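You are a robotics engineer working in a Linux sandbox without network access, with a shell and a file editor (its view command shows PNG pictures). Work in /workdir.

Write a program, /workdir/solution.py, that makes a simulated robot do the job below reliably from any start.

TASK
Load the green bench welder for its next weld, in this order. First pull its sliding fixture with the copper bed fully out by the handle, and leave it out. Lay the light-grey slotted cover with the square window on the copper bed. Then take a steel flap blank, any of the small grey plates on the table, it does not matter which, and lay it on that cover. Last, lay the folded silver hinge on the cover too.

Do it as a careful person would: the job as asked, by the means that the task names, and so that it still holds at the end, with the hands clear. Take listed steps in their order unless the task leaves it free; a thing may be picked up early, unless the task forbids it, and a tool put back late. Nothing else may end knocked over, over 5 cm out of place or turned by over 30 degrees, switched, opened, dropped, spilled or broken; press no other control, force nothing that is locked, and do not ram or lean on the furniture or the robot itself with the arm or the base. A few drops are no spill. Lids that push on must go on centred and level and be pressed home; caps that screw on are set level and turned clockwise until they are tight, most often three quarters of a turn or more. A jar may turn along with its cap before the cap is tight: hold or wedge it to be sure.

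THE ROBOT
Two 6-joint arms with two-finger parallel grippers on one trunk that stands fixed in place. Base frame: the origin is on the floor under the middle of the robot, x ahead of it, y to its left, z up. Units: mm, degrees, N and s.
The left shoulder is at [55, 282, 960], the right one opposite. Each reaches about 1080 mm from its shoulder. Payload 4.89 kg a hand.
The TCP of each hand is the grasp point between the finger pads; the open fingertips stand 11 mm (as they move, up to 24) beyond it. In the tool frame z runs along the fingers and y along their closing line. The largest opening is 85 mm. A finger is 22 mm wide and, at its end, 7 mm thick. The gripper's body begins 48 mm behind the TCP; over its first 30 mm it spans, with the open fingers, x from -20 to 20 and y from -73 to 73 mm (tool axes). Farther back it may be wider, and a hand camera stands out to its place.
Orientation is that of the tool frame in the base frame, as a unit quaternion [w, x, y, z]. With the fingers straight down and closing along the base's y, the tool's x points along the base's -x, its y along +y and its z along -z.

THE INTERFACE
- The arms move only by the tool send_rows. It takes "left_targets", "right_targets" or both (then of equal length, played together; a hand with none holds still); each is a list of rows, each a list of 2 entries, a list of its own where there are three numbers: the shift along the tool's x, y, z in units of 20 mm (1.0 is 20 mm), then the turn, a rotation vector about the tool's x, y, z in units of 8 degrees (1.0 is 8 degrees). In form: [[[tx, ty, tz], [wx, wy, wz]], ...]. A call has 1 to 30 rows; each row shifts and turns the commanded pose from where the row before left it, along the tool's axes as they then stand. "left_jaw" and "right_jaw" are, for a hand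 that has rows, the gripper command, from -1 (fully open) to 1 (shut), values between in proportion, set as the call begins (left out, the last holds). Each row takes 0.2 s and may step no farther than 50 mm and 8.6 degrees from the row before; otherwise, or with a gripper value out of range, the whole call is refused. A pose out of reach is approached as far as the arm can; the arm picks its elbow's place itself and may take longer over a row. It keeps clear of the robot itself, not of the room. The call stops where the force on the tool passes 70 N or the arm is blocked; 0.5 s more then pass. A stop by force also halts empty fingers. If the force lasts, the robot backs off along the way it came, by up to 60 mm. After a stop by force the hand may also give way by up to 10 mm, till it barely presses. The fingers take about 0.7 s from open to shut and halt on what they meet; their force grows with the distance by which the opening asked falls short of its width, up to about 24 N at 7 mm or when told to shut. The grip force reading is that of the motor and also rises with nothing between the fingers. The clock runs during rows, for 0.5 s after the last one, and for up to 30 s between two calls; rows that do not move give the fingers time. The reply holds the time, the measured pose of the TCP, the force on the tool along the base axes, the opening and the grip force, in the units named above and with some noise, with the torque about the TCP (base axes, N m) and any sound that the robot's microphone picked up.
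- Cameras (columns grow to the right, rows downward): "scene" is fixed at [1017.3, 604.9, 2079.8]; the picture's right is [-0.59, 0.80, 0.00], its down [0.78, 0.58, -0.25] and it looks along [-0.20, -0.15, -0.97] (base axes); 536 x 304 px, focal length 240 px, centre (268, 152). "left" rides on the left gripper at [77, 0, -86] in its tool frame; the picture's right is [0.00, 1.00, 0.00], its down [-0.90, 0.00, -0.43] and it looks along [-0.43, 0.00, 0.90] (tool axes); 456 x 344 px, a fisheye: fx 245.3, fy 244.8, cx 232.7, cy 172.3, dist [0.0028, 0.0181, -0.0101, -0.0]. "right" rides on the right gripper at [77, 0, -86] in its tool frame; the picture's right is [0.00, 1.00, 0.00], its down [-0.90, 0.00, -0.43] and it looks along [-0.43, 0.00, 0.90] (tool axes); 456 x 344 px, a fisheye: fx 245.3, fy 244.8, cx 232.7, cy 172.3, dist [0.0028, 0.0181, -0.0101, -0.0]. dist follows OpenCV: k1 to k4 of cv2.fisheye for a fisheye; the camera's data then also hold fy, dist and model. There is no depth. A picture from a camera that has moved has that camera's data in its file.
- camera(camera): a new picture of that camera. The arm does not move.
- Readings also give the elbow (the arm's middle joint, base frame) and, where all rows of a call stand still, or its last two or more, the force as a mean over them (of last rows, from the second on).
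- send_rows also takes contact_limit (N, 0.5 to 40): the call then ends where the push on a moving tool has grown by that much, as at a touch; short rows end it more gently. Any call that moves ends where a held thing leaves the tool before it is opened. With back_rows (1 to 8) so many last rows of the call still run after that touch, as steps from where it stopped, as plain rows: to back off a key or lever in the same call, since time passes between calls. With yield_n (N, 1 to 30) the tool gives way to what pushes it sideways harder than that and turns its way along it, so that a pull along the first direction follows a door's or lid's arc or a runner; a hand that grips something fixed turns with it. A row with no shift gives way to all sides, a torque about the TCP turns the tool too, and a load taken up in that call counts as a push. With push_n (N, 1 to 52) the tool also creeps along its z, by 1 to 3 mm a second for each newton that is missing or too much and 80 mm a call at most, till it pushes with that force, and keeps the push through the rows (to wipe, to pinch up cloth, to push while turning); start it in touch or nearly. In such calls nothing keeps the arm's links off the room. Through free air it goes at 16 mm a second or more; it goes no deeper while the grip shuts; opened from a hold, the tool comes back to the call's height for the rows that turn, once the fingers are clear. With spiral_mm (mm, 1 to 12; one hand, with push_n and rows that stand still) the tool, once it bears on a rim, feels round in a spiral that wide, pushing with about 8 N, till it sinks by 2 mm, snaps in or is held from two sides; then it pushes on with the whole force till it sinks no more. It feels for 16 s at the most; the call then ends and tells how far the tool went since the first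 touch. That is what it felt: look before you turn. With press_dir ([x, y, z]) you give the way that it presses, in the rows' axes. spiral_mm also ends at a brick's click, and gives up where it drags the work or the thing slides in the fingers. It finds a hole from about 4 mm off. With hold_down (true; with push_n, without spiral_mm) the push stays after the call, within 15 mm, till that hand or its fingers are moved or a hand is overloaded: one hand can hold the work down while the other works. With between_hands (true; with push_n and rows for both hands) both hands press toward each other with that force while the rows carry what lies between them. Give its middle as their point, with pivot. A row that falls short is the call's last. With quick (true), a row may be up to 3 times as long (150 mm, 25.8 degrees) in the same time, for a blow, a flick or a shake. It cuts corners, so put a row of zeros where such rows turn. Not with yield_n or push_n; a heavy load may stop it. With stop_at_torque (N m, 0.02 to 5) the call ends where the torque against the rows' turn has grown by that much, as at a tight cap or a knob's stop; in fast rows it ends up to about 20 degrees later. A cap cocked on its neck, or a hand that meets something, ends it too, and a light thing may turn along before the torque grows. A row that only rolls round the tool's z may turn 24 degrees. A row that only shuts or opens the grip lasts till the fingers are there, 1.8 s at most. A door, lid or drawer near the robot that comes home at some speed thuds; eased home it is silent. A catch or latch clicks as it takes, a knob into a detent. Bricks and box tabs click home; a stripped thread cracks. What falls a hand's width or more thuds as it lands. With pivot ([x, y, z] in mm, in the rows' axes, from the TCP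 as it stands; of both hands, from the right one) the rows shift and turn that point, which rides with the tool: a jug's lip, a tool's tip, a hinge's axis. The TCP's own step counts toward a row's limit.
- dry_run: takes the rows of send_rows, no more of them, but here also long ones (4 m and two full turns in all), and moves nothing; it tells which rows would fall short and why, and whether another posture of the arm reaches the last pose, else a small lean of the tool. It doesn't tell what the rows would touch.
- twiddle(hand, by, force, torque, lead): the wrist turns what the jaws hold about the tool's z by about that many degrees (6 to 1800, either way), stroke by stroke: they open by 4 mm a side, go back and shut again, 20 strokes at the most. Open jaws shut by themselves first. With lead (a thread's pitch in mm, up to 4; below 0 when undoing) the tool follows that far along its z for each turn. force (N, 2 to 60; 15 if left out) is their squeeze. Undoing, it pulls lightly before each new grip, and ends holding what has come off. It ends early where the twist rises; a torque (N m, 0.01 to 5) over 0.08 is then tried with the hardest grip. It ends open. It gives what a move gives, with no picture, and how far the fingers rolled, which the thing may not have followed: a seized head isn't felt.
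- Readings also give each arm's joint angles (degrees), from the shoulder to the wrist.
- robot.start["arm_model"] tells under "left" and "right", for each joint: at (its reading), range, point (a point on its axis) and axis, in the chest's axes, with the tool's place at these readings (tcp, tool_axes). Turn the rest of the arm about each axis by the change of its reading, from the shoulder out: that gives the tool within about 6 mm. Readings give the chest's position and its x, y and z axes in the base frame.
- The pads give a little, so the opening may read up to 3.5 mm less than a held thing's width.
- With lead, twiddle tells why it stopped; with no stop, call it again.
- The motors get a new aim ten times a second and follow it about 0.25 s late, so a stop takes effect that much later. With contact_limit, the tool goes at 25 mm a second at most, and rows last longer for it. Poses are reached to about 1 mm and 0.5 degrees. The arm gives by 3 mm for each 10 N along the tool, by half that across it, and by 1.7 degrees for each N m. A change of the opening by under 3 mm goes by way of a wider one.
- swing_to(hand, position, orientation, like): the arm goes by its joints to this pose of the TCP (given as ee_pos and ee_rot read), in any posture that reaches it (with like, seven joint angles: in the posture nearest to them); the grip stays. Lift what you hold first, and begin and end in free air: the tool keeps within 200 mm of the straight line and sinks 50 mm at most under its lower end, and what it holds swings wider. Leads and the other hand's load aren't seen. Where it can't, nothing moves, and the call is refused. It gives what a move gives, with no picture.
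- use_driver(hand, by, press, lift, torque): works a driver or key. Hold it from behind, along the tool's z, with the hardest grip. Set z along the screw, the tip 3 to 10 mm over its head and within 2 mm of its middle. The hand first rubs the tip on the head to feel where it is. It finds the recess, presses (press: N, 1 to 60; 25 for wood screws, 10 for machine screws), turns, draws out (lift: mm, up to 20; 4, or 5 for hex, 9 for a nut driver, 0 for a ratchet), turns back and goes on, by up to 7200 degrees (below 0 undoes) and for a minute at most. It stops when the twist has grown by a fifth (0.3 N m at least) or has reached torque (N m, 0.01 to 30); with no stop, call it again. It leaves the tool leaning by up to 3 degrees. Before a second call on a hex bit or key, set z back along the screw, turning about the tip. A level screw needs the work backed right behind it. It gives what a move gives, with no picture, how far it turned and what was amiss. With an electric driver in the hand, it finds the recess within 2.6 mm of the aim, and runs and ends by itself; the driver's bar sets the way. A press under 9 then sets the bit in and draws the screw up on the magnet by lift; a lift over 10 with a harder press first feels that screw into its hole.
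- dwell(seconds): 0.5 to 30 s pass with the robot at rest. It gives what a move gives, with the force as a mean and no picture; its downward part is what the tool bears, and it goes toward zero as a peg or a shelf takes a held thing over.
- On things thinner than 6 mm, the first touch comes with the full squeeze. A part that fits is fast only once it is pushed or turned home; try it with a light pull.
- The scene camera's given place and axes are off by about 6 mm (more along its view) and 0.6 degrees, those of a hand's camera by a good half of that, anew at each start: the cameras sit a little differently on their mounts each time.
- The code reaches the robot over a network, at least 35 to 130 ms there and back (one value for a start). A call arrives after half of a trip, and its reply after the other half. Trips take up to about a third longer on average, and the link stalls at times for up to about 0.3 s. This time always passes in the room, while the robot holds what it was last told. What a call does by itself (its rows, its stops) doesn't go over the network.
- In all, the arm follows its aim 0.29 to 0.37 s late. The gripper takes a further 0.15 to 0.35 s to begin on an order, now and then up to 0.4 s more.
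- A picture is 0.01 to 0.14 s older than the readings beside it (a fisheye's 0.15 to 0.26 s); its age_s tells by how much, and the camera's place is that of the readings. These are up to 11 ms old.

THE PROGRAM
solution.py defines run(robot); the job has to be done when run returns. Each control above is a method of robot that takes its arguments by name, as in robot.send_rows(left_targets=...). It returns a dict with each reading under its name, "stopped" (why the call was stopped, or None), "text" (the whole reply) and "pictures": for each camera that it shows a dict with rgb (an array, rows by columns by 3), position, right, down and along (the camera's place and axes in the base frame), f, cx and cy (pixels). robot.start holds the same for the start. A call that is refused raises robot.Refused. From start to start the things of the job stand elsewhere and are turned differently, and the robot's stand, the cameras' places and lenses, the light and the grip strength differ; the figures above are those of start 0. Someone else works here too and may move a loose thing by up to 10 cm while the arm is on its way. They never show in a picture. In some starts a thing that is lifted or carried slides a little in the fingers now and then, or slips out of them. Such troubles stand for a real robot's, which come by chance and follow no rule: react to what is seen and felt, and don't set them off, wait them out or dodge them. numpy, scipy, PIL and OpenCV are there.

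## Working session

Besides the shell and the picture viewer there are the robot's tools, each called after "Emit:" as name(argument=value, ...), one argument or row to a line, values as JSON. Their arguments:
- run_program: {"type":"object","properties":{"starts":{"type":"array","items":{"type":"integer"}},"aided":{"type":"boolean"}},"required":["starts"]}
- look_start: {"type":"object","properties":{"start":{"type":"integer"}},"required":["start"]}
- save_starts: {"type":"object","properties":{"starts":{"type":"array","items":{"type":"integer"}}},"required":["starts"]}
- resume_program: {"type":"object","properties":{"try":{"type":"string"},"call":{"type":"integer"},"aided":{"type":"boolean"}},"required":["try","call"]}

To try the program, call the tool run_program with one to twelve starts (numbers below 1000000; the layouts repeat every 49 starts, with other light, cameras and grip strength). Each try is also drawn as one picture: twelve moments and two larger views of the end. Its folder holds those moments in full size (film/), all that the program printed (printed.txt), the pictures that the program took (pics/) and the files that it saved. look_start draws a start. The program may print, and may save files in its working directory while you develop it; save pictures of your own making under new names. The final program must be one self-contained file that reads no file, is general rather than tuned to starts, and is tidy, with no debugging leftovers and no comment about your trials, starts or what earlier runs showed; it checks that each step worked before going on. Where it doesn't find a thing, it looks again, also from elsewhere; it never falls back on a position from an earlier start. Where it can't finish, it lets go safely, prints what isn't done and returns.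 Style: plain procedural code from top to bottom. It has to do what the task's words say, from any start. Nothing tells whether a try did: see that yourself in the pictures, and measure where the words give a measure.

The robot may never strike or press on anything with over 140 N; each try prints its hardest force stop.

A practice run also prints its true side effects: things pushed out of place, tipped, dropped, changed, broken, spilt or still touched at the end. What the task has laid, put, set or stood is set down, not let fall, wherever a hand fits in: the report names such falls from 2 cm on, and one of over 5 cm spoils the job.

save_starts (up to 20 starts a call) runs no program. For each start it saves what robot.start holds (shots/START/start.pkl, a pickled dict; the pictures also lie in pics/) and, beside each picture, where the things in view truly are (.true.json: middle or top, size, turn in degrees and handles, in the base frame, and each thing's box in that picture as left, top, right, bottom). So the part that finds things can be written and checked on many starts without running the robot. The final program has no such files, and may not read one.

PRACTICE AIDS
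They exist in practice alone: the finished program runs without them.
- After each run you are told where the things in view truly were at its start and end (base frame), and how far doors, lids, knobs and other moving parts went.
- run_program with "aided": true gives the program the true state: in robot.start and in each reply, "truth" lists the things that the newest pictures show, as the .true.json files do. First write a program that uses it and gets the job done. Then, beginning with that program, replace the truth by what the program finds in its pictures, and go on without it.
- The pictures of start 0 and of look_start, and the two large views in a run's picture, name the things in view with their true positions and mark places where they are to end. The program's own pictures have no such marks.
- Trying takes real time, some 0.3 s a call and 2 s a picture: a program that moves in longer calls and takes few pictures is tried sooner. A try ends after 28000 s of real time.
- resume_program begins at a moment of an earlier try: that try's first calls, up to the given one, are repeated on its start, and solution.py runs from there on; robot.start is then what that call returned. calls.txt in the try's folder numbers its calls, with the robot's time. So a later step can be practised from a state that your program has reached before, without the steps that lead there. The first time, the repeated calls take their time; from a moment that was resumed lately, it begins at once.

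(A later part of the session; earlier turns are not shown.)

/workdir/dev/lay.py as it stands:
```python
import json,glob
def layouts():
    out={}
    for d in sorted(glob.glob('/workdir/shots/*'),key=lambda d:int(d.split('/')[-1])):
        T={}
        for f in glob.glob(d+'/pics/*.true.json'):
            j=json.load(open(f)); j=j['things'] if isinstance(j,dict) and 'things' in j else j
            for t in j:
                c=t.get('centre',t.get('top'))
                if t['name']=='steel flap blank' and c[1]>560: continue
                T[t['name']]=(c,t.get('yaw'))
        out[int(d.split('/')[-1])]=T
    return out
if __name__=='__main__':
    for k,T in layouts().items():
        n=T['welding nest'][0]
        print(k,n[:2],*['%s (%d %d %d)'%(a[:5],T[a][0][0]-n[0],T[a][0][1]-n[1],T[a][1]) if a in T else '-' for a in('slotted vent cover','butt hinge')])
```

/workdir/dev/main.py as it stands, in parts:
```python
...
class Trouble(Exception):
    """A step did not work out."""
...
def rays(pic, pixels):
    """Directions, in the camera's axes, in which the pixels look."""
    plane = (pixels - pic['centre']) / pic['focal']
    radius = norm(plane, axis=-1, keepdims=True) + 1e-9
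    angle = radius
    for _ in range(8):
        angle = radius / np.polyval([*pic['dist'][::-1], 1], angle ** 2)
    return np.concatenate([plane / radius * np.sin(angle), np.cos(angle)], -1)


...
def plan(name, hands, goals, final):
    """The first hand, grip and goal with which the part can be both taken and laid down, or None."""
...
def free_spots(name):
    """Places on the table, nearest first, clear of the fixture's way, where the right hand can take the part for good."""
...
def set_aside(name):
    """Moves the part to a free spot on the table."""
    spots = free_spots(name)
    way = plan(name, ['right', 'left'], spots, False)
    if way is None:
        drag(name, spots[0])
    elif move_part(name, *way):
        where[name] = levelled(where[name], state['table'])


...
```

```bash
cd /workdir && sed -n 345,682p dev/main.py
```

```text
                 for y, z in ((half + 2, tip - 44), (half + 20, tip - 40), (75, -55), (75, -80), (10, -80))]
        for solid in (pad, links):
            pixels = project(pic, apply(tool(hand), solid)).astype(np.int32)
            cv2.fillConvexPoly(clear, cv2.convexHull(pixels), 0)
    pic['clear'] = cv2.erode(clear, np.ones((5, 5), np.uint8))
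    return pic


def look(hand, point, rotation, distance):
    """A picture with the point well ahead of the fingers, from as near that distance as the arm reaches."""
    pose = frame(point, rotation) @ frame(np.array([-77, 0, 86]) - distance * np.array([-0.3, 0, 0.954]))
    while arm(hand, pose)[0] < 15:
        heading = np.radians(arm(hand, pose)[2])
        pose = frame([-10 * np.cos(heading), -10 * np.sin(heading), 0]) @ pose
    travel(hand, pose)
    return picture(hand)


def plane_grid(pose, half, step):
    x, y = np.meshgrid(np.arange(-half[0], half[0], step), np.arange(-half[1], half[1], step))
    return apply(pose, np.stack([x, y, 0 * x], -1))


# ---------------------------------------------------------------- camera calibration

def grain_matches(pics, centre, reach):
    """Patches of the table's grain seen in two pictures, as rows of (picture, picture, pixel, pixel)."""
    step, half = 0.9, 18
    span = int(reach / step)
    grid = plane_grid(frame([*centre, state['table']]), (130, 150), step)
    grains, usable, matches = [], [], []
    for pic in pics:
        image, clear = sample(pic, grid)
        grain = cv2.GaussianBlur(image[..., 0], (0, 0), 1.2) - cv2.GaussianBlur(image[..., 0], (0, 0), 6)
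        grains.append(np.clip(grain, -0.05, 0.05))
        usable.append(cv2.erode((clear & (np.abs(grain) < 0.2)).astype(np.uint8), np.ones((2 * half + 1,) * 2, np.uint8)))
    border = half + span
    for i in range(len(pics)):
        for j in range(i + 1, len(pics)):
            for v in range(border, grid.shape[0] - border, 24):
                for u in range(border, grid.shape[1] - border, 24):
                    if not (usable[i][v, u] and usable[j][v, u]):
                        continue
                    score = cv2.matchTemplate(grains[j][v - border:v + border + 1, u - border:u + border + 1],
                                              grains[i][v - half:v + half + 1, u - half:u + half + 1], cv2.TM_CCOEFF_NORMED)
                    _, best, _, (a, b) = cv2.minMaxLoc(score)
                    if best > 0.6 and 0 < min(a, b) and max(a, b) < 2 * span:
                        shift = np.array([a + peak(*score[b, a - 1:a + 2]) - span, b + peak(*score[b - 1:b + 2, a]) - span, 0])
                        matches.append([i, j, *project(pics[i], grid[v, u]), *project(pics[j], grid[v, u] + shift * step)])
    return np.array(matches).reshape(-1, 6)


def peak(before, top, after):
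    """Where, between three samples, their parabola peaks."""
    return np.clip(0.5 * (before - after) / np.minimum(before - 2 * top + after, -1e-9), -0.5, 0.5)


def grain_errors(values, cameras, directions):
    """How far apart the two sightings of each patch fall on the table, for a camera correction and a table height."""
    poses = cameras @ twist(values)
    along = np.einsum('...ij,...j->...i', poses[..., :3, :3], directions)
    hits = poses[..., :2, 3] + along[..., :2] * (values[6] - poses[..., 2:3, 3]) / along[..., 2:]
    return (hits[:, 0] - hits[:, 1]).ravel()


def solve_mount(hand, pics, centre):
    """Finds how the camera really sits on the hand, and the table's height; returns whether the views agree."""
    values = np.r_[np.zeros(6), state['table']]
    for reach in (16, 4):
        matches = grain_matches(pics, centre, reach)
        if len(matches) < 100:
            return False
        cameras = np.array([pic['given'] for pic in pics])[matches[:, :2].astype(int)]
        directions = rays(pics[0], matches[:, 2:].reshape(-1, 2, 2))
        for loss in ('soft_l1', 'cauchy'):
            values = least_squares(grain_errors, values, loss=loss, f_scale=0.4, args=(cameras, directions)).x
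        state['correction'][hand], state['table'] = twist(values), values[6]
    return np.median(np.abs(grain_errors(values, cameras, directions))) < 0.5


def calibrate(hand, wide):
    """Looks at one stretch of table from many sides and distances, in addition to the wide pictures."""
    centre, pics = (750, 230 * SIDE[hand]), list(wide)
    for extra in (0, 25):
        for yaw, lean, distance in ((0, 0, 300), (-70, 0, 200), (-70, 25, 170), (0, 28, 220), (0, 0, 170),
                                    (90, 28, 170), (90, 5, 220)):
            rotation = attitude(-SIDE[hand] * (yaw + extra), lean)
            pics.append(look(hand, [*centre, state['table']], rotation, distance + extra))
        if solve_mount(hand, pics, centre):
            return
    raise Trouble('the %s camera could not be calibrated' % hand)


# ---------------------------------------------------------------- matching models to pictures

def edge_field(pics, grid):
    """The edges on a plane, averaged over the pictures: direction (a doubled angle), clearness, and whether in view."""
    total, count = np.zeros((*grid.shape[:2], 4)), np.zeros((*grid.shape[:2], 1))
    for pic in pics:
        image, clear = sample(pic, grid)
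        down, right = np.gradient(cv2.GaussianBlur(image, (0, 0), 0.8), axis=(0, 1))
        field = ((right + 1j * down) ** 2).sum(-1)
        field /= np.abs(field) + 0.03 ** 2
        weight = (clear / norm(grid - camera_pose(pic)[:3, 3], axis=-1) ** 4)[..., None]
        total += weight * np.dstack([field.real, field.imag, np.abs(field), clear])
        count += weight
    return (total / (count + 1e-30)).astype(np.float32)


def template(name, edges, yaw, step, radius):
    """The weights with which the layers of an edge field count for some edges of a thing turned by yaw."""
    spin = np.exp(1j * np.radians(yaw))
    normals = ((edges[:, 3] + 1j * edges[:, 4]) * spin) ** 2 / len(EDGES[name])
    weights = np.zeros((2 * radius + 1, 2 * radius + 1, 4), np.float32)
    layers = ((edges, normals.real), (edges, normals.imag), (PLAIN[name], -1 / max(len(PLAIN[name]), 1)),
              (edges, 1 / len(EDGES[name])))
    for layer, (points, values) in enumerate(layers):
        cells = np.rint((points[:, 0] + 1j * points[:, 1]) * spin / step) + radius * (1 + 1j)
        np.add.at(weights[..., layer], (cells.imag.astype(int), cells.real.astype(int)), values)
    return weights


def search(name, pics, middle, half, step, yaws, barred=(), before=()):
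    """The best match for a thing in the plane of middle, within half of it and outside the barred boxes, and its pose.

    A match is 1 where all edges in view are clear and the plain faces show none. Edges that the pictures from before
    show too do not count.
    """
    radius = int(norm(EDGES[name][:, :2], axis=1).max() / step) + 2
    ground = plane_grid(middle, np.add(half, radius * step), step)
    levels = []
    for level in np.unique(EDGES[name][:, 2] // 3):
        edges = EDGES[name][EDGES[name][:, 2] // 3 == level]
        grid = ground + middle[:3, 2] * np.median(edges[:, 2])
        field = edge_field(pics, grid)
        field[..., :2] -= edge_field(before, grid)[..., :2]
        levels.append((edges, field))
    places = ground[radius:-radius, radius:-radius]
    allowed = np.ones(places.shape[:2], bool)
    for box in barred:
        allowed &= gap(places, box) > 0
    best, pose = -np.inf, None
    for yaw in yaws:
        total, in_view = 0, 0
        for edges, field in levels:
            weights = template(name, edges, yaw, step, radius)
            total += cv2.matchTemplate(field[..., :3], weights[..., :3], cv2.TM_CCORR)
            in_view += cv2.matchTemplate(field[..., 3], weights[..., 3], cv2.TM_CCORR)
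        match = np.where(allowed, total / np.maximum(in_view, 0.6), -1)
        cell = np.unravel_index(match.argmax(), match.shape)
        if match[cell] > best:
            best, pose = match[cell], frame(places[cell], middle[:3, :3] @ turn('z', yaw))
    return best, pose


def sight_edges(name, pose, pic, span):
    """Looks across each model edge in view for the nearest clear one in the picture.

    Returns the model points, the normals of the planes through the camera and the edges found (scaled to pixels),
    the points' offsets from these planes, and the edges' strengths.
    """
    edges, eye = EDGES[name], camera_pose(pic)[:3, 3]
    points, normals = apply(pose, edges[:, :3]), edges[:, 3:5] @ pose[:3, :2].T
    offsets = np.linspace(-span, span, 2 * int(span / 0.25) + 1)
    image, clear = sample(pic, points[:, None] + offsets[:, None] * normals[:, None])
    slope = np.gradient(cv2.GaussianBlur(image, (0, 1), 1.5, sigmaY=0.01), offsets, axis=1)
    strength = np.where(edges[:, 5:] > 0, slope[..., 0], norm(slope, axis=-1))
    top = (strength[:, 1:-1] >= strength[:, :-2]) & (strength[:, 1:-1] > strength[:, 2:])
    index = 1 + (top * np.tanh(strength[:, 1:-1] / 0.1) * (1 - 0.6 * (offsets[1:-1] / span) ** 2)).argmax(1)
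    rows = np.arange(len(edges))
    found = offsets[index] + peak(*(strength[rows, index + k] for k in (-1, 0, 1))) * (offsets[1] - offsets[0])
    planes = np.cross(points + found[:, None] * normals - eye, np.cross(pose[:3, 2], normals))
    planes *= pic['focal'][0] / (norm(planes, axis=1) * norm(points - eye, axis=1))[:, None]
    strength = strength[rows, index] * top[rows, index - 1]
    seen = clear.all(1)
    return points[seen], planes[seen], (planes * (points - eye)).sum(1)[seen], strength[seen]


def fit(name, pose, pics, freedom):
    """Refines a pose so that the model's edges lie on the pictures'."""
    guess, freedom = pose, np.array(freedom, float)
    for span in (3, 2.5, 2, 2, 2):
        found = [sight_edges(name, pose, pic, span) for pic in pics]
        points, planes, errors, strength = map(np.concatenate, zip(*found))
        planes = planes @ pose[:3, :3]
        jacobian = np.c_[planes, np.radians(np.cross(apply(inv(pose), points), planes))]
        drift = inv(guess) @ pose
        drift, change = np.r_[drift[:3, 3], rotvec(drift)], np.zeros(6)
        for scale in (span, span / 2, span / 3, span / 3):
            weights = np.clip(strength / 0.04, 0, 1) / (1 + ((errors + jacobian @ change) / scale) ** 2)
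            change = -np.linalg.solve(jacobian.T * weights @ jacobian + np.diag(freedom ** -2),
                                      jacobian.T * weights @ errors + drift / freedom ** 2)
        pose = pose @ twist(change)
    return pose


def confirm(name, pics, candidates, freedom, least, before=()):
    """Refines the best few search results; returns the best pose, or None if its match is below the least."""
    best = None
    for _, pose in sorted(candidates, key=lambda found: -found[0])[:4]:
        pose = fit(name, pose, pics, freedom)
        match = search(name, pics, pose, (2, 2), 1.0, [0], before=before)[0]
        if match > least:
            best, least = pose, match
    return best


def measure(name, pics, guesses, freedom=FLAT, half=(14, 14)):
    """The pose of a thing that should be near one of the guesses, or None if it is not there."""
    yaws = np.arange(-8, 9, 1 if name in ('cover', 'fixture') else 2)
    candidates = [search(name, pics, guess, half, 1.0, yaws) for guess in guesses]
    return confirm(name, pics, candidates, freedom, {'cover': 0.45, 'flap': 0.15, 'hinge': 0.3, 'fixture': 0.55}[name])


def spot(name, pics, planes, half, freedom=FLAT, barred=(), before=(), yaws=QUADRANTS):
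    """The pose of a part that lies in one of the planes, turned by any angle in the range of yaws, or None."""
    step, pitch = (2.0, 3) if name == 'cover' else (1.5, 5)
    candidates = [search(name, pics, plane, half, step, np.arange(first, last, pitch), barred, before)
                  for plane in planes for first, last in zip(yaws, yaws[1:])]
    return confirm(name, pics, candidates, freedom, 0.22 if before else 0.36, before)


# ---------------------------------------------------------------- finding things

def survey(hand, yaw=0):
    """Pictures of the hand's half of the working area, from high up."""
    return [look(hand, [x, y, state['table']], attitude(yaw, lean), 330)
            for y in ((450, 200) if hand == 'left' else (-20, -290)) for x, lean in ((640, 0), (880, 20))]


def view_fixture():
    """Pictures of the fixture from the front and from the side."""
    fixture = where['fixture']
    return [look('right', apply(fixture, point), fixture[:3, :3] @ rotation, 220)
            for point, rotation in (([0, 0, 0], attitude(0, 28)), ([-20, 0, 0], attitude(75, 25, -15)))]


def measure_fixture(pics, half=(STROKE, 14)):
    pose = measure('fixture', pics, [where['fixture']], LOOSE, half)
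    if pose is None:
        raise Trouble('the fixture is not where it was expected')
    where['fixture'] = levelled(pose, pose[2, 3])


def spot_on_table(name, pics, middle=None):
    """Searches the table in front of the welder, or only the part of it round the middle."""
    barred = [(where['welder'] @ frame([150, 0, 0]), 300, 700)] + fixture_boxes(where['fixture'])[:1]
    if name != 'cover' and 'cover' in where:
        barred += part_boxes()[:1]
    half = (190, 540) if middle is None else (150, 150)
    middle = apply(where['welder'], [-340, 80, 0]) if middle is None else middle
    return spot(name, pics, [frame([*middle[:2], state['table']])], half, barred=barred)


def spot_at_fixture(name, yaw):
    """Searches what has changed at the fixture for the part, which may lie flat or lean on something."""
    pics = view_fixture()
    measure_fixture(pics)
    last, shifts = where[name], np.arange(-80, 81, 16)
    pics += [look('right', [*last[:2, 3], state['table']], attitude(yaw + side, 25), 230) for side in (0, 60)]
    planes = [resting(name, frame([x, y, 0]) @ last) for x in shifts for y in shifts]
    yaws = (-30, 31) if name == 'cover' else QUADRANTS
    return spot(name, pics, planes, (9, 9), LOOSE, before=state['in order'], yaws=yaws)


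def sightings(name):
    """Looks for a part again and again: round where it last was, from several sides, then all over the table."""
    if name in where:
        last = where[name][:3, 3]
        hand = 'left' if last[1] > 120 else 'right'
        for yaw in (0, -45):
            if state['in order'] and near_fixture(name, where['fixture'], 70):
                yield spot_at_fixture(name, yaw)
            pic = look(hand, [*last[:2], state['table']], attitude(yaw * SIDE[hand], 15), 320)
            yield spot_on_table(name, [pic], last)
    for yaw in (0, 40):
        yield spot_on_table(name, survey('left', yaw) + survey('right', yaw))


def seek(name):
    for pose in sightings(name):
        if pose is not None:
            where[name] = pose
            state['lost'].discard(name)
            return
    raise Trouble('the %s was not found' % name)


def find_everything():
    """Calibrates the hand cameras and finds the welder's fixture and the three parts."""
    pics = []
    for hand in SIDE:
        wide = survey(hand)
        calibrate(hand, wide)
        pics += wide
    in_reach_ahead = frame([1020, 0, state['table'] + BED_HEIGHT])
    pose = confirm('fixture', pics, [search('fixture', pics, in_reach_ahead, (150, 300), 2.0, np.arange(-20, 21, 2))],
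                   FLAT, 0.4)
    if pose is None:
        return False
    where['fixture'] = pose
    measure_fixture(view_fixture(), (40, 50))
    where['welder'] = where['fixture']
    for name in SIZE:
        pose = spot_on_table(name, pics)
        if pose is None:
            state['lost'].add(name)
        else:
            where[name] = pose
    return True


# ---------------------------------------------------------------- planning grips

def fingers_at(point, rotation, opening):
    """The tool's pose with the camera-side edge of the fingertips at the point."""
    return frame(point, rotation) @ frame([-11, 0, -fingertip(opening)])


def grips(name, final):
    """Tool poses in the part's frame for holding it, best first. The final ones serve for laying it on the fixture."""
    if name != 'cover':
        ways = [(0, 0, yaw, lean, 0) for lean in (25, 30, 35, 40, 12) for yaw in (0, 180)]
    elif final:
        ways = [(43, -10, -90, lean, roll) for roll in (0, ROLLSIGN * 12) for lean in (30, 35)]
    else:
        ways = [(x, y, yaw, lean, roll) for roll in (0, -16, 16) for lean in (0, 25) for x in (43, -43)
                for y, yaw in ((-8, -90), (-29, 90))]
    return [fingers_at([x, y, 0], attitude(*angles), HELD[name]) for x, y, *angles in ways]


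def workable(hand, name, pose, opening):
    """Whether the hand reaches a pose at the part and, with that opening, is clear of everything else."""
    half, tip = opening / 2, fingertip(opening)
    points = [[x, side * y, z] for side in (-1, 1) for x in (-11, 0, 11)
              for y, z in ((half, tip), (half + 8, tip), (half + 10, tip - 20), (half + 24, tip - 38), (73, -48))]
    points = apply(pose, points + [[x, y, -80] for x in (55, 95) for y in (-22, 22)])
    return in_reach(hand, raised(pose, 15)) and points[:, 2].min() > state['table'] - 2 and not any(
```

```bash
cd /workdir && cat dev/hook.py dev/drops.py dev/t27.py; ls runs | tail -30
```

```text
# ======== development hooks ========
import pickle, time
np.set_printoptions(precision=2, suppress=True, linewidth=170)
MOVES = []; LOG = []; TRUE = {}; TAG = ['']
NM = {'slotted vent cover': 'cover', 'steel flap blank': 'flap', 'butt hinge': 'hinge', 'welding nest': 'fixture'}
def _desc(p):
    return 'None' if p is None else '%s yaw %.2f tilt %s' % (p[:3, 3], yaw_of(p), np.degrees(np.arcsin(p[2, :2])))
class _Robot:
    def __init__(s, r): s.r = r; s.start = r.start; s.Refused = r.Refused; s.n = 0
    def camera(s, **k):
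        s.n += 1
        r = s.r.camera(**k); s.last = r; s.truth = {}
        for t in r.get('truth', []):
            c = t.get('centre', t.get('top'))
            if t['name'] in NM and not (t['name'] == 'steel flap blank' and c[1] > 560): s.truth[NM[t['name']]] = t
        return r
    def send_rows(s, **k):
        s.n += 1
        r = s.r.send_rows(**k); h = 'left' if 'left_targets' in k else 'right'
        MOVES.append(dict(n=s.n, tag=TAG[-1], hand=h, args=k, reply={a: b for a, b in r.items() if a.startswith(h) or a in ('stopped', 'time_s')}))
        if r['stopped'] or (len(k[h + '_targets']) > 2 and all(x == STILL for x in k[h + '_targets'])):
            print('   #%d' % s.n, h, 'stop:', 'TOUCH' if 'as much as was asked' in str(r['stopped']) else r['stopped'], 'p', r[h + '_ee_pos'], 'F', r[h + '_force'], 'w', r[h + '_grip_width'], 'g', r[h + '_grasp_force'])
        return r
_picture = picture
def picture(hand):
    p = _picture(hand); R = state['robot']
    p['id'] = len(LOG)
    LOG.append(dict(tag=TAG[-1], call=R.n, shot=R.last['pictures'][hand], hand=hand, truth=R.truth, tool=tool(hand), width=reading(hand, 'grip_width'),
                    corr=state['correction'][hand], table=state['table'], where=dict(where)))
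    return p
CALLS = []
def _wrap(fn, show):
    f = globals()[fn]
    def g(*a, **k):
        TAG.append(fn + ':' + ','.join(x for x in a if isinstance(x, str))); t = time.process_time()
        try:
            if show is None: print('>', TAG[-1], '#%d t=%.0f' % (state['robot'].n, state['reply']['time_s']))
            r = f(*a, **k)
        finally: tag = TAG.pop()
        if show: show(tag, a, r, time.process_time() - t)
        return r
    globals()[fn] = g
def _true(name, pics):
    t = ([LOG[p['id']]['truth'][name] for p in pics if name in LOG[p['id']]['truth']] or [None])[-1]
    return '' if not t else 'TRUE %s %s %s' % (t.get('centre', t.get('top')), t.get('yaw'), t.get('tilt', ''))
def _confirm(tag, a, r, dt):
    m, p = max(FITS, key=lambda f: f[0]); del FITS[:]
    CALLS.append(dict(tag=TAG[:], name=a[0], ids=[p['id'] for p in a[1]], pose=p, ok=r is not None))
    print('  fit', a[0], '#%d' % state['robot'].n, _desc(p), 'OK' if r is not None else 'NO', 'match %.2f' % m, _true(a[0], a[1]))
FITS = []
_wrap('confirm', _confirm)
_wrap('search', lambda tag, a, r, dt: FITS.append((r[0], a[2])) if tuple(a[3]) == (2, 2) else None)
_wrap('solve_mount', lambda tag, a, r, dt: print('  mount', a[0], r, state['correction'][a[0]][:3, 3], rotvec(state['correction'][a[0]]), '%.2f' % state['table'], 'cpu %.1f' % dt))
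_wrap('plan', lambda tag, a, r, dt: print('  plan', a[0], a[1], r and (r[0], 'grip', r[1][:3, 3], r[1][:3, 2], 'goal', _desc(r[2]))))
for _f in ('calibrate', 'survey', 'seek', 'take', 'carry', 'line_up', 'seat_cover', 'spot_at_fixture', 'drag', 'set_aside', 'pull_fixture', 'view_fixture', 'load'):
    _wrap(_f, None)
_run = run
import io, builtins
OUT = io.StringIO()
def print(*a):
    builtins.print(*a, file=OUT)
    if not str(a[0]).startswith((' ', '>')): builtins.print(*a)
def run(robot):
    try: _run(_Robot(robot))
    finally:
        pickle.dump(dict(MOVES=MOVES, LOG=LOG, CALLS=CALLS, corr=state['correction'], table=state['table']), open('log.pkl', 'wb'))
        open('trace.txt', 'w').write(OUT.getvalue())
        print('end', state['robot'].n, 'calls', state['reply']['time_s'], 's')


# ======== induced drops ========
DROPS = {'cover': 2, 'flap': 2, 'hinge': 2}
_follow = follow
def follow(hand, poses, opening=None):
    global RNG
    if TAG[-1].startswith('carry') and DROPS[state['held'][1]]:
        _, name, grip = state['held']
        if 'RNG' not in globals(): RNG = np.random.default_rng(int(state['table'] * 1e4) % 100000)
        F = where['fixture']
        if (poses[-1] @ inv(grip))[2, 3] > F[2, 3]:
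            dense = [q for a, b in zip([tool(hand)] + poses, poses) for q in path(hand, a, b, 4)]
            over = [i for i, q in enumerate(dense) if min(gap(footprint(name, q @ inv(grip)), b).min() for b in fixture_boxes(F)) == 0]
            if over and over[0] > 0:
                DROPS[name] -= 1
                k = min(len(dense) - 1, over[0] + int(RNG.uniform(0, {'cover': 80, 'flap': 50, 'hinge': 30}[name]) / 3.5))
                p = dense[k]; j = int(np.argmin([norm(q[:3, 3] - p[:3, 3]) for q in poses]))
                _follow(hand, poses[:max(j - 1, 0)] + path(hand, poses[max(j - 2, 0)], p, 20))
                print('DROP', name, apply(inv(F), (p @ inv(grip))[:3, 3]))
                send(hand, [STILL] * 2, HELD[name] + 7)
                send(hand, [STILL] * 2, SQUEEZE[name])
                _follow(hand, path(hand, tool(hand), dense[min(len(dense) - 1, k + 8)], 20))
                raise Trouble('induced drop')
    return _follow(hand, poses, opening)
_seek = seek
def seek(name):
    n = len(LOG)
    try: _seek(name)
    finally:
        t = [e['truth'][name] for e in LOG[n:] if name in e['truth']][-1:]
        print('SEEK', name, len(LOG) - n, 'pics', _desc(inv(where['fixture']) @ where[name]), 'TRUE', [(apply(inv(where['fixture']), x['centre']), x.get('yaw'), x.get('tilt')) for x in t])
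from off import *
from lay import layouts
from multiprocessing import Pool
import collections
def sim(case):
    n,P=case
    state.update(table=750.,chest=np.array([0,0,960.]),lost=set(),held=None); where.clear()
    where['welder']=where['fixture']=frame([*n,786])
    for k,(x,y,a) in P.items(): where[k]=frame([n[0]+x,n[1]+y,750],turn('z',a))
    log=[]
    def mv(name,hand,grip,goal):
        log.append(name[0]+hand[0].upper())
        state['reply']={}
        T=raised(where[name]@grip,16); M.tool=lambda h:T
        def fol(h,poses,opening=None):
            m=min(arm(h,p)[0] for p in poses); r=max(abs(arm(h,p)[1]) for p in poses)
            if m<0 or r>170: log.append('!route%.0f/%.0f'%(m,r))
        M.follow=fol; carry(hand,name,grip,goal)
        where[name]=levelled(goal,786 if name=='cover' and goal[2,3]>770 else goal[2,3]); return True
    M.move_part=mv
    M.travel=lambda h,p,o: log.append('drag'+h[0]); M.feel=lambda *a: True; M.play=lambda *a: None; M.follow=lambda *a: None; M.tool=lambda h: frame([600,0,900],DOWN)
    M.seek=lambda name: state['lost'].discard(name)
    try:
        for _ in range(6):
            if clear_the_way(): break
        else: return case,log,'clear'
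        where['fixture']=fixture_out(); log.append('|')
        for name in SIZE:
            for _ in range(6):
                way=plan(name,['right'],goals_on_fixture(name),True)
                if way: mv(name,*way); break
                set_aside(name)
            else: return case,log,'loop '+name
    except Trouble as e: return case,log,str(e)
    return case,log,None
def valid(n,P,m):
    B={k:(frame([x,y,0],turn('z',a)),SIZE[k][0]/2,SIZE[k][1]/2) for k,(x,y,a) in P.items()}
    for k in P:
        f=footprint(k,B[k][0])
        if f[:,0].min()<-480 or f[:,0].max()>-120: return False
        if any(gap(f,B[j]).min()<m for j in P if j!=k): return False
    return True
if __name__=='__main__':
    cases=[]
    for k,T in layouts().items():
        n=T['welding nest'][0][:2]; g=lambda a:(T[a][0][0]-n[0],T[a][0][1]-n[1],T[a][1])
        cases.append((n,{'cover':g('slotted vent cover'),'flap':(-340,-180,0),'hinge':g('butt hinge') if 'butt hinge' in T else (-284,71,78)}))
    rng=np.random.default_rng(0); N=int(sys.argv[1])
    while len(cases)<35+2*N:
        n=[rng.choice([1010,1060,1110]),rng.choice([-90,-40,10])]
        P={'cover':(rng.uniform(-420,-220),rng.uniform(130,510),rng.uniform(-180,180)),'flap':(-340,-180,0),'hinge':(rng.uniform(-455,-220),rng.uniform(-150,250),rng.uniform(-180,180))}
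        if not valid(n,P,30): continue
        if len(cases)>=35+N:
            k=rng.choice(list(P)); a=rng.uniform(0,7); r=rng.uniform(40,100); x,y,w=P[k]; P[k]=(x+r*np.cos(a),y+r*np.sin(a),w+rng.uniform(-30,30))
            if not valid(n,P,10): continue
        cases.append((n,P))
    R=Pool(8).map(sim,cases,1)
    for nm,S in (('known',R[:35]),('random',R[35:35+N]),('moved',R[35+N:])):
        print(nm,'fail',sum(r[2] is not None for r in S),'of',len(S),collections.Counter(' '.join(r[1]) for r in S if r[2] is None).most_common(14))
        for (n,P),log,e in [r for r in S if r[2] or '!' in ''.join(r[1])][:8]: print('   ',np.array(n),{k[0]:np.round(v).astype(int).tolist() for k,v in P.items()},log,e)
011_start15
011_start26
011_start27
011_start3
011_start5
011_start6
012_start1
012_start2
012_start4
012_start7
012_start8
012_start9
013_start4
014_start7
015_start7
016_start1
017_start1
018_start1
019_start10
019_start12
019_start3
019_start9
020_start14
020_start16
020_start18
020_start20
021_start16
021_start18
021_start20
021_start24
```

```bash
cd /workdir && sed -i 's/ROLLSIGN \* 12/-12/' dev/main.py && grep -n "ROLLSIGN" dev/main.py; time python3 dev/t27.py 100; cat dev/main.py dev/hook.py dev/drops.py > solution.py; nproc
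```

```text
known fail 0 of 35 [('| cL cR fR hR', 22), ('| cR fR hR', 6), ('| cR cR fR hR', 3), ('hR | cL cR fR hR', 2), ('cL | cR fR hR', 1), ('hR | cR fR hR', 1)]
random fail 0 of 100 [('| cL cR fR hR', 55), ('| cR fR hR', 21), ('hR | cL cR fR hR', 7), ('hR | cR fR hR', 5), ('| cR cR fR hR', 4), ('cL | cR fR hR', 3), ('cR | cR fR hR', 3), ('| cL cR fR hL hR', 2)]
moved fail 0 of 100 [('| cL cR fR hR', 54), ('| cR fR hR', 15), ('hR | cL cR fR hR', 12), ('| cL cR fR hL hR', 7), ('cL | cR fR hR', 4), ('| cR cR fR hR', 3), ('hL | cL cR fR hR', 2), ('hR | cR fR hR', 2), ('cL hR | cR fR hR', 1)]
2
real	0m15.178s
user	0m29.403s
sys	0m0.153s
```

```bash
cd /workdir && python3 - <<'E'
s=open('dev/main.py').read()
s=s.replace("""    spots = free_spots(name)
    way = plan(name, ['right', 'left'], spots, False)
""","""    spots = free_spots(name)
    if not spots:
        raise Trouble('there is no free spot for the %s' % name)
    way = plan(name, ['right', 'left'], spots, False)
""")
s=s.replace("    for _ in range(8):\n        try:","    for _ in range(12):\n        try:")
open('dev/main.py','w').write(s)
E
cat dev/main.py dev/hook.py dev/drops.py > solution.py
```

```text
(no output)
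```

Emit:
run_program(
  starts=[16,18,20,24],
  aided=true,
)

```text
start 16: the program ran to its end; ended at 566 s after 216 calls; force stops 0; side effects: slotted vent cover was let fall 3 cm into its place; picture: runs/022_start16/film.png
truly, at the start (base frame, mm): welding shuttle middle [1007.0, -90.0, 778.0], slid to 0.0 (shut 0.0, open 105.0); slotted vent cover middle [677.0, 264.0, 754.0], turned 175.0 degrees; welding nest top [1010.0, -90.0, 786.0], turned -90.0 degrees; steel flap blank middle [670.0, -270.0, 751.0], turned 0.0 degrees; butt hinge middle [786.0, 156.0, 753.0], turned 98.0 degrees; steel flap blank middle [1115.0, 815.0, 758.0], turned -33.0 degrees; steel flap blank middle [1073.0, 707.0, 760.0], turned -71.0 degrees; steel flap blank middle [1091.0, 726.0, 761.0], turned -66.0 degrees; steel flap blank middle [1092.0, 641.0, 757.0], turned -112.0 degrees; steel flap blank middle [1096.0, 647.0, 757.0], turned -106.0 degrees; steel flap blank middle [1104.0, 664.0, 759.0], turned -107.0 degrees; steel flap blank middle [1112.0, 680.0, 759.0], turned -90.0 degrees; steel flap blank middle [1123.0, 693.0, 758.0], turned -90.0 degrees; steel flap blank middle [1130.0, 708.0, 758.0], turned -109.0 degrees; steel flap blank middle [1130.0, 722.0, 759.0], turned -109.0 degrees; steel flap blank middle [1141.0, 735.0, 759.0], turned -115.0 degrees
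truly, at the end (base frame, mm): welding shuttle middle [902.0, -90.0, 778.0], slid to 104.9 (shut 0.0, open 105.0); slotted vent cover middle [768.0, -89.0, 770.0], turned 179.0 degrees; welding nest top [905.0, -90.0, 786.0], turned -90.0 degrees; steel flap blank middle [670.0, -270.0, 751.0], turned 0.0 degrees; butt hinge middle [786.0, 156.0, 753.0], turned 98.0 degrees; steel flap blank middle [1115.0, 815.0, 758.0], turned -33.0 degrees; steel flap blank middle [1073.0, 707.0, 760.0], turned -71.0 degrees; steel flap blank middle [1091.0, 726.0, 761.0], turned -66.0 degrees; steel flap blank middle [1096.0, 647.0, 757.0], turned -106.0 degrees; steel flap blank middle [1104.0, 664.0, 759.0], turned -107.0 degrees; steel flap blank middle [1112.0, 680.0, 759.0], turned -90.0 degrees; steel flap blank middle [1123.0, 693.0, 758.0], turned -90.0 degrees; steel flap blank middle [1130.0, 708.0, 758.0], turned -109.0 degrees; steel flap blank middle [1130.0, 722.0, 759.0], turned -109.0 degrees; steel flap blank middle [1141.0, 735.0, 759.0], turned -115.0 degrees; steel flap blank middle [1146.0, 741.0, 759.0], turned -112.0 degrees
truly, parts that move: welding shuttle slides from 0 (shut) to 105 (open) mm: 0 at the start, 0 to 105 on the way, 104.9 at the end
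DROP cover [-139.35   -0.     14.66]
Trying again: induced drop
SEEK cover 4 pics [-134.97    1.24  -19.27] yaw 178.88 tilt [-18.61   0.06] TRUE [(array([-136.49,    1.09,  -15.93]), 179.0, 18)]
SEEK cover 4 pics [-135.32    1.3   -19.46] yaw 178.92 tilt [-18.47   0.08] TRUE [(array([-136.68,    1.12,  -16.14]), 179.0, 18)]
SEEK cover 4 pics [-135.36    1.2   -19.46] yaw 178.93 tilt [-18.37   0.11] TRUE [(array([-136.61,    1.14,  -16.12]), 179.0, 18)]
SEEK cover 4 pics [-135.15    1.16  -19.5 ] yaw 178.95 tilt [-18.52   0.14] TRUE [(array([-136.48,    1.12,  -16.17]), 179.0, 18)]
SEEK cover 4 pics [-135.6     1.31  -19.47] yaw 178.94 tilt [-18.49   0.09] TRUE [(array([-137.02,    1.22,  -16.04]), 179.0, 18)]
SEEK cover 4 pics [-135.3     1.37  -19.59] yaw 178.89 tilt [-18.49   0.1 ] TRUE [(array([-136.64,    1.23,  -16.17]), 179.0, 18)]
SEEK cover 4 pics [-135.36    1.29  -19.72] yaw 179.00 tilt [-18.42   0.05] TRUE [(array([-136.77,    1.22,  -16.07]), 179.0, 18)]
SEEK cover 4 pics [-135.51    1.19  -19.59] yaw 178.96 tilt [-18.46   0.11] TRUE [(array([-136.67,    1.05,  -16.07]), 179.0, 18)]
SEEK cover 4 pics [-135.67    1.58  -19.48] yaw 178.93 tilt [-18.36   0.08] TRUE [(array([-136.76,    1.49,  -16.  ]), 179.0, 18)]
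SEEK cover 4 pics [-135.52    1.08  -19.44] yaw 178.95 tilt [-18.5    0.12] TRUE [(array([-136.59,    0.94,  -15.95]), 179.0, 18)]
SEEK cover 4 pics [-135.71    1.23  -19.45] yaw 178.96 tilt [-18.43   0.17] TRUE [(array([-136.72,    1.26,  -16.06]), 179.0, 18)]
Not done: lay the cover on the copper bed; lay a flap blank on the cover; lay the hinge on the cover; confirm that the flap blank still lies on the cover
end 216 calls 565.6 s

start 18: the program ran to its end; ended at 1069 s after 470 calls; force stops 0; side effects: none; picture: runs/022_start18/film.png
truly, at the start (base frame, mm): welding shuttle middle [1107.0, -40.0, 778.0], slid to 0.0 (shut 0.0, open 105.0); slotted vent cover middle [831.0, 343.0, 754.0], turned 52.0 degrees; welding nest top [1110.0, -40.0, 786.0], turned -90.0 degrees; steel flap blank middle [770.0, -220.0, 751.0], turned 0.0 degrees; butt hinge middle [708.0, -59.0, 753.0], turned 115.0 degrees; steel flap blank middle [1052.0, 884.0, 755.0], turned -73.0 degrees; steel flap blank middle [1116.0, 919.0, 756.0], turned -64.0 degrees; steel flap blank middle [1215.0, 865.0, 758.0], turned -33.0 degrees; steel flap blank middle [1173.0, 757.0, 760.0], turned -71.0 degrees; steel flap blank middle [1191.0, 776.0, 761.0], turned -66.0 degrees; steel flap blank middle [1192.0, 691.0, 757.0], turned -112.0 degrees; steel flap blank middle [1196.0, 697.0, 757.0], turned -106.0 degrees; steel flap blank middle [1204.0, 714.0, 759.0], turned -107.0 degrees; steel flap blank middle [1212.0, 729.0, 759.0], turned -90.0 degrees; steel flap blank middle [1223.0, 743.0, 758.0], turned -90.0 degrees; steel flap blank middle [1230.0, 758.0, 758.0], turned -109.0 degrees
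truly, at the end (base frame, mm): welding shuttle middle [1002.0, -40.0, 778.0], slid to 105.0 (shut 0.0, open 105.0); slotted vent cover middle [1004.0, -39.0, 790.0], turned 180.0 degrees; welding nest top [1005.0, -40.0, 786.0], turned -90.0 degrees; steel flap blank middle [1018.0, -83.0, 795.0], turned 0.0 degrees; butt hinge middle [901.0, -123.0, 769.0], turned 148.0 degrees; steel flap blank middle [1215.0, 865.0, 758.0], turned -33.0 degrees; steel flap blank middle [1173.0, 757.0, 760.0], turned -71.0 degrees; steel flap blank middle [1191.0, 776.0, 761.0], turned -66.0 degrees; steel flap blank middle [1192.0, 691.0, 757.0], turned -112.0 degrees; steel flap blank middle [1196.0, 697.0, 757.0], turned -106.0 degrees; steel flap blank middle [1204.0, 714.0, 759.0], turned -107.0 degrees; steel flap blank middle [1212.0, 729.0, 759.0], turned -90.0 degrees; steel flap blank middle [1223.0, 743.0, 758.0], turned -90.0 degrees; steel flap blank middle [1230.0, 758.0, 758.0], turned -109.0 degrees; steel flap blank middle [1230.0, 772.0, 759.0], turned -109.0 degrees; steel flap blank middle [1241.0, 785.0, 759.0], turned -115.0 degrees
truly, parts that move: welding shuttle slides from 0 (shut) to 105 (open) mm: 0 at the start, 0 to 105 on the way, 105 at the end
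DROP cover [-106.49   -0.02   19.89]
Trying again: induced drop
SEEK cover 4 pics [-138.77   -3.65  -19.88] yaw -176.36 tilt [-18.18  -0.01] TRUE [(array([-139.71,   -3.41,  -16.45]), -176.0, 18)]
Trying again: the cover is not in the fingers as it should be
SEEK cover 4 pics [-144.51   -3.74  -19.6 ] yaw -176.03 tilt [-18.34   0.04] TRUE [(array([-144.96,   -3.78,  -16.26]), -176.0, 18)]
DROP cover [-155.82   -0.01    8.2 ]
Trying again: induced drop
SEEK cover 4 pics [-151.45   -0.72  -19.23] yaw 179.97 tilt [-18.22  -0.03] TRUE [(array([-152.02,   -0.01,  -15.71]), -180.0, 18)]
DROP flap [-55.56 -74.69  13.88]
Trying again: induced drop
SEEK flap 4 pics [-61.05 -76.55   6.17] yaw -1.20 tilt [15.37  0.89] TRUE [(array([-60.61, -76.26,   6.77]), -1.0, 15)]
DROP hinge [-85.3  -86.4   12.72]
Trying again: induced drop
SEEK hinge 4 pics [-91.72 -94.63 -36.28] yaw -9.07 tilt [0.13 0.23] TRUE [(array([-91.83, -94.08, -33.49]), -9.0, 0)]
SEEK hinge 4 pics [-135.44 -121.5   -35.86] yaw -9.63 tilt [0.84 0.44] TRUE [(array([-134.78, -121.09,  -33.45]), -10.0, 0)]
DROP hinge [-75.5  -72.08  13.76]
Trying again: induced drop
SEEK hinge 4 pics [-105.72  -80.57  -18.84] yaw 150.08 tilt [  2.28 -26.56] TRUE [(array([-105.81,  -81.53,  -16.22]), 151.0, 153)]
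SEEK hinge 4 pics [-105.22  -81.34  -19.14] yaw 150.21 tilt [ -0.83 -27.61] TRUE [(array([-105.52,  -82.13,  -16.55]), 150.0, 153)]
SEEK hinge 4 pics [-104.54  -81.44  -18.83] yaw 150.11 tilt [ -0.74 -27.6 ] TRUE [(array([-104.64,  -81.76,  -17.42]), 150.0, 153)]
SEEK hinge 4 pics [-104.14  -81.57  -19.13] yaw 149.92 tilt [ -1.18 -27.4 ] TRUE [(array([-104.43,  -82.69,  -17.16]), 150.0, 153)]
SEEK hinge 4 pics [-104.21  -81.25  -19.32] yaw 149.48 tilt [ -0.79 -27.71] TRUE [(array([-104.52,  -82.38,  -16.35]), 149.0, 153)]
SEEK hinge 4 pics [-104.13  -80.93  -19.02] yaw 149.20 tilt [ -0.85 -27.8 ] TRUE [(array([-104.63,  -81.86,  -16.45]), 149.0, 152)]
SEEK hinge 4 pics [-103.48  -81.47  -19.13] yaw 148.89 tilt [ -0.76 -27.54] TRUE [(array([-103.51,  -81.97,  -16.27]), 149.0, 153)]
SEEK hinge 4 pics [-103.26  -81.72  -19.33] yaw 148.76 tilt [ -0.81 -27.44] TRUE [(array([-103.53,  -82.4 ,  -16.56]), 149.0, 153)]
SEEK hinge 4 pics [-103.24  -81.53  -19.07] yaw 148.54 tilt [ -0.76 -27.35] TRUE [(array([-103.61,  -81.81,  -17.47]), 148.0, 153)]
Not done: lay the hinge on the cover; confirm that the flap blank still lies on the cover
end 470 calls 1069.4 s

start 20: the program ran to its end; ended at 816 s after 402 calls; force stops 0; side effects: none; picture: runs/022_start20/film.png
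truly, at the start (base frame, mm): welding shuttle middle [1057.0, -40.0, 778.0], slid to 0.0 (shut 0.0, open 105.0); slotted vent cover middle [690.0, 432.0, 754.0], turned 125.0 degrees; welding nest top [1060.0, -40.0, 786.0], turned -90.0 degrees; steel flap blank middle [720.0, -220.0, 751.0], turned 0.0 degrees; butt hinge middle [688.0, 139.0, 753.0], turned 67.0 degrees; steel flap blank middle [1002.0, 884.0, 755.0], turned -73.0 degrees; steel flap blank middle [1066.0, 919.0, 756.0], turned -64.0 degrees; steel flap blank middle [1165.0, 865.0, 758.0], turned -33.0 degrees; steel flap blank middle [1123.0, 757.0, 760.0], turned -71.0 degrees; steel flap blank middle [1141.0, 776.0, 761.0], turned -66.0 degrees; steel flap blank middle [1142.0, 691.0, 757.0], turned -112.0 degrees; steel flap blank middle [1146.0, 697.0, 757.0], turned -106.0 degrees; steel flap blank middle [1154.0, 714.0, 759.0], turned -107.0 degrees; steel flap blank middle [1162.0, 730.0, 759.0], turned -90.0 degrees; steel flap blank middle [1173.0, 743.0, 758.0], turned -90.0 degrees; steel flap blank middle [1180.0, 758.0, 758.0], turned -109.0 degrees
truly, at the end (base frame, mm): welding shuttle middle [953.0, -40.0, 778.0], slid to 104.2 (shut 0.0, open 105.0); slotted vent cover middle [954.0, -41.0, 790.0], turned -180.0 degrees; welding nest top [956.0, -40.0, 786.0], turned -90.0 degrees; steel flap blank middle [967.0, -57.0, 795.0], turned -1.0 degrees; steel flap blank middle [1165.0, 865.0, 758.0], turned -33.0 degrees; steel flap blank middle [1123.0, 757.0, 760.0], turned -71.0 degrees; steel flap blank middle [1141.0, 776.0, 761.0], turned -66.0 degrees; steel flap blank middle [1142.0, 691.0, 757.0], turned -112.0 degrees; steel flap blank middle [1146.0, 697.0,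 757.0], turned -106.0 degrees; steel flap blank middle [1154.0, 714.0, 759.0], turned -107.0 degrees; steel flap blank middle [1162.0, 730.0, 759.0], turned -90.0 degrees; steel flap blank middle [1173.0, 743.0, 758.0], turned -90.0 degrees; steel flap blank middle [1180.0, 758.0, 758.0], turned -109.0 degrees; steel flap blank middle [1180.0, 772.0, 759.0], turned -109.0 degrees; steel flap blank middle [1191.0, 785.0, 759.0], turned -115.0 degrees; steel flap blank middle [1196.0, 791.0, 759.0], turned -112.0 degrees
truly, parts that move: welding shuttle slides from 0 (shut) to 105 (open) mm: 0 at the start, 0 to 105 on the way, 104.2 at the end
DROP cover [-117.82   -0.01   18.42]
Trying again: induced drop
SEEK cover 4 pics [-174.87    6.8   -36.47] yaw -178.80 tilt [ 0.1  -0.15] TRUE [(array([-174.62,    6.79,  -31.91]), -179.0, 0)]
DROP cover [-148.84   -0.      9.48]
Trying again: induced drop
SEEK cover 4 pics [-142.4     1.02  -19.29] yaw -179.28 tilt [-18.06   0.21] TRUE [(array([-143.08,    0.86,  -15.47]), -179.0, 18)]
DROP flap [-76.46 -74.79  13.92]
Trying again: induced drop
SEEK flap 4 pics [-119.08  -98.22  -36.24] yaw -4.96 tilt [ 0.25 -0.55] TRUE [(array([-119.16,  -98.49,  -34.86]), -5.0, 0)]
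SEEK flap 4 pics [-157.99 -119.84  -35.78] yaw -5.04 tilt [ 0.37 -0.35] TRUE [(array([-157.9 , -119.82,  -34.84]), -5.0, 0)]
DROP flap [-67.01 -68.76  13.73]
Trying again: induced drop
SEEK flap 4 pics [-66.9  -69.41   4.61] yaw 178.08 tilt [-15.63  -0.82] TRUE [(array([-66.61, -69.46,   5.24]), -2.0, 15)]
DROP hinge [-108.64 -108.44    1.99]
Trying again: induced drop
SEEK hinge 4 pics [-121.34 -106.77  -36.41] yaw 175.32 tilt [ 0.08 -0.48] TRUE [(array([-120.67, -107.03,  -33.05]), 175.0, 180)]
Trying again: the fingers did not get down beside the hinge
SEEK hinge 4 pics [-121.97 -106.23  -36.18] yaw 175.02 tilt [-0.05 -0.42] TRUE [(array([-121.55, -106.45,  -32.8 ]), 175.0, 180)]
DROP hinge [-73.2  -69.26  13.78]
Trying again: induced drop
SEEK hinge 4 pics [-94.12 -77.48 -17.53] yaw -22.61 tilt [-9.25 25.8 ] TRUE [(array([-93.49, -79.04, -15.77]), -18.0, 28)]
The welder is loaded.
end 402 calls 815.5 s

start 24: the program ran to its end; ended at 742 s after 375 calls; force stops 0; side effects: none; picture: runs/022_start24/film.png
truly, at the start (base frame, mm): welding shuttle middle [1057.0, 10.0, 778.0], slid to 0.0 (shut 0.0, open 105.0); slotted vent cover middle [821.0, 330.0, 754.0], turned 149.0 degrees; welding nest top [1060.0, 10.0, 786.0], turned -90.0 degrees; steel flap blank middle [720.0, -170.0, 751.0], turned 0.0 degrees; butt hinge middle [692.0, 159.0, 753.0], turned 10.0 degrees; steel flap blank middle [1165.0, 915.0, 758.0], turned -33.0 degrees; steel flap blank middle [1142.0, 826.0, 761.0], turned -66.0 degrees; steel flap blank middle [1146.0, 747.0, 757.0], turned -106.0 degrees; steel flap blank middle [1154.0, 764.0, 759.0], turned -107.0 degrees; steel flap blank middle [1162.0, 780.0, 759.0], turned -90.0 degrees; steel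 flap blank middle [1173.0, 793.0, 758.0], turned -90.0 degrees; steel flap blank middle [1180.0, 808.0, 758.0], turned -109.0 degrees; steel flap blank middle [1180.0, 822.0, 759.0], turned -109.0 degrees; steel flap blank middle [1196.0, 841.0, 759.0], turned -112.0 degrees; steel flap blank middle [1041.0, 761.0, 762.0], turned -64.0 degrees; steel flap blank middle [1050.0, 761.0, 764.0], turned -57.0 degrees
truly, at the end (base frame, mm): welding shuttle middle [952.0, 10.0, 778.0], slid to 105.0 (shut 0.0, open 105.0); slotted vent cover middle [954.0, 8.0, 790.0], turned 180.0 degrees; welding nest top [955.0, 10.0, 786.0], turned -90.0 degrees; steel flap blank middle [967.0, -8.0, 795.0], turned 0.0 degrees; butt hinge middle [915.0, -8.0, 797.0], turned -179.0 degrees; steel flap blank middle [1165.0, 915.0, 758.0], turned -33.0 degrees; steel flap blank middle [1142.0, 826.0, 761.0], turned -66.0 degrees; steel flap blank middle [1146.0, 747.0, 757.0], turned -106.0 degrees; steel flap blank middle [1154.0, 764.0, 759.0], turned -107.0 degrees; steel flap blank middle [1162.0, 780.0, 759.0], turned -90.0 degrees; steel flap blank middle [1173.0, 793.0, 758.0], turned -90.0 degrees; steel flap blank middle [1180.0, 808.0, 758.0], turned -109.0 degrees; steel flap blank middle [1180.0, 822.0, 759.0], turned -109.0 degrees; steel flap blank middle [1196.0, 841.0, 759.0], turned -112.0 degrees; steel flap blank middle [1065.0, 767.0, 765.0], turned -43.0 degrees; steel flap blank middle [1002.0, 938.0, 761.0], turned -44.0 degrees
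truly, parts that move: welding shuttle slides from 0 (shut) to 105 (open) mm: 0 at the start, 0 to 105 on the way, 105 at the end
DROP cover [-139.35   -0.     14.66]
Trying again: induced drop
SEEK cover 4 pics [-136.01    1.17  -19.41] yaw 179.74 tilt [-18.5    0.07] TRUE [(array([-136.67,    1.48,  -15.48]), 180.0, 18)]
SEEK cover 4 pics [-132.5    54.97  -16.62] yaw -175.44 tilt [-13.83   3.85] TRUE [(array([-132.69,   54.52,  -12.47]), -174.0, 14)]
Trying again: stopped in row 6 (right hand): the held thing left the tool; the commanded pose is now the measured one
SEEK flap 4 pics [-187.89 -145.84  -35.83] yaw 0.19 tilt [ 0.5  -0.04] TRUE [(array([-187.04, -145.54,  -34.47]), 0.0, 0)]
Trying again: stopped in row 7 (right hand): the held thing left the tool; the commanded pose is now the measured one
SEEK flap 4 pics [-186.57 -143.09  -35.72] yaw -179.71 tilt [-0.27  0.02] TRUE [(array([-185.97, -142.69,  -34.4 ]), 0.0, 0)]
Trying again: stopped in row 7 (right hand): the held thing left the tool; the commanded pose is now the measured one
SEEK flap 4 pics [-186.22 -140.64  -35.59] yaw -179.39 tilt [-0.56 -0.13] TRUE [(array([-185.87, -140.55,  -34.44]), 1.0, 0)]
DROP flap [-79.7  -77.14  14.18]
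Trying again: induced drop
SEEK flap 4 pics [-120.09 -100.55  -35.62] yaw 18.95 tilt [0.11 0.04] TRUE [(array([-119.72, -100.82,  -34.53]), 19.0, 0)]
DROP hinge [-123.32  -84.35    1.01]
Trying again: induced drop
SEEK hinge 4 pics [-142.83  -85.75  -36.91] yaw -178.02 tilt [-0.23 -0.62] TRUE [(array([-142.95,  -86.5 ,  -32.71]), -178.0, 180)]
DROP hinge [-79.65 -76.06  13.92]
Trying again: induced drop
SEEK hinge 4 pics [-77.63 -76.48  -3.64] yaw 178.37 tilt [-1.96  0.46] TRUE [(array([-77.82, -76.91,  -0.53]), 178.0, 180)]
The welder is loaded.
end 375 calls 742.0 s
```

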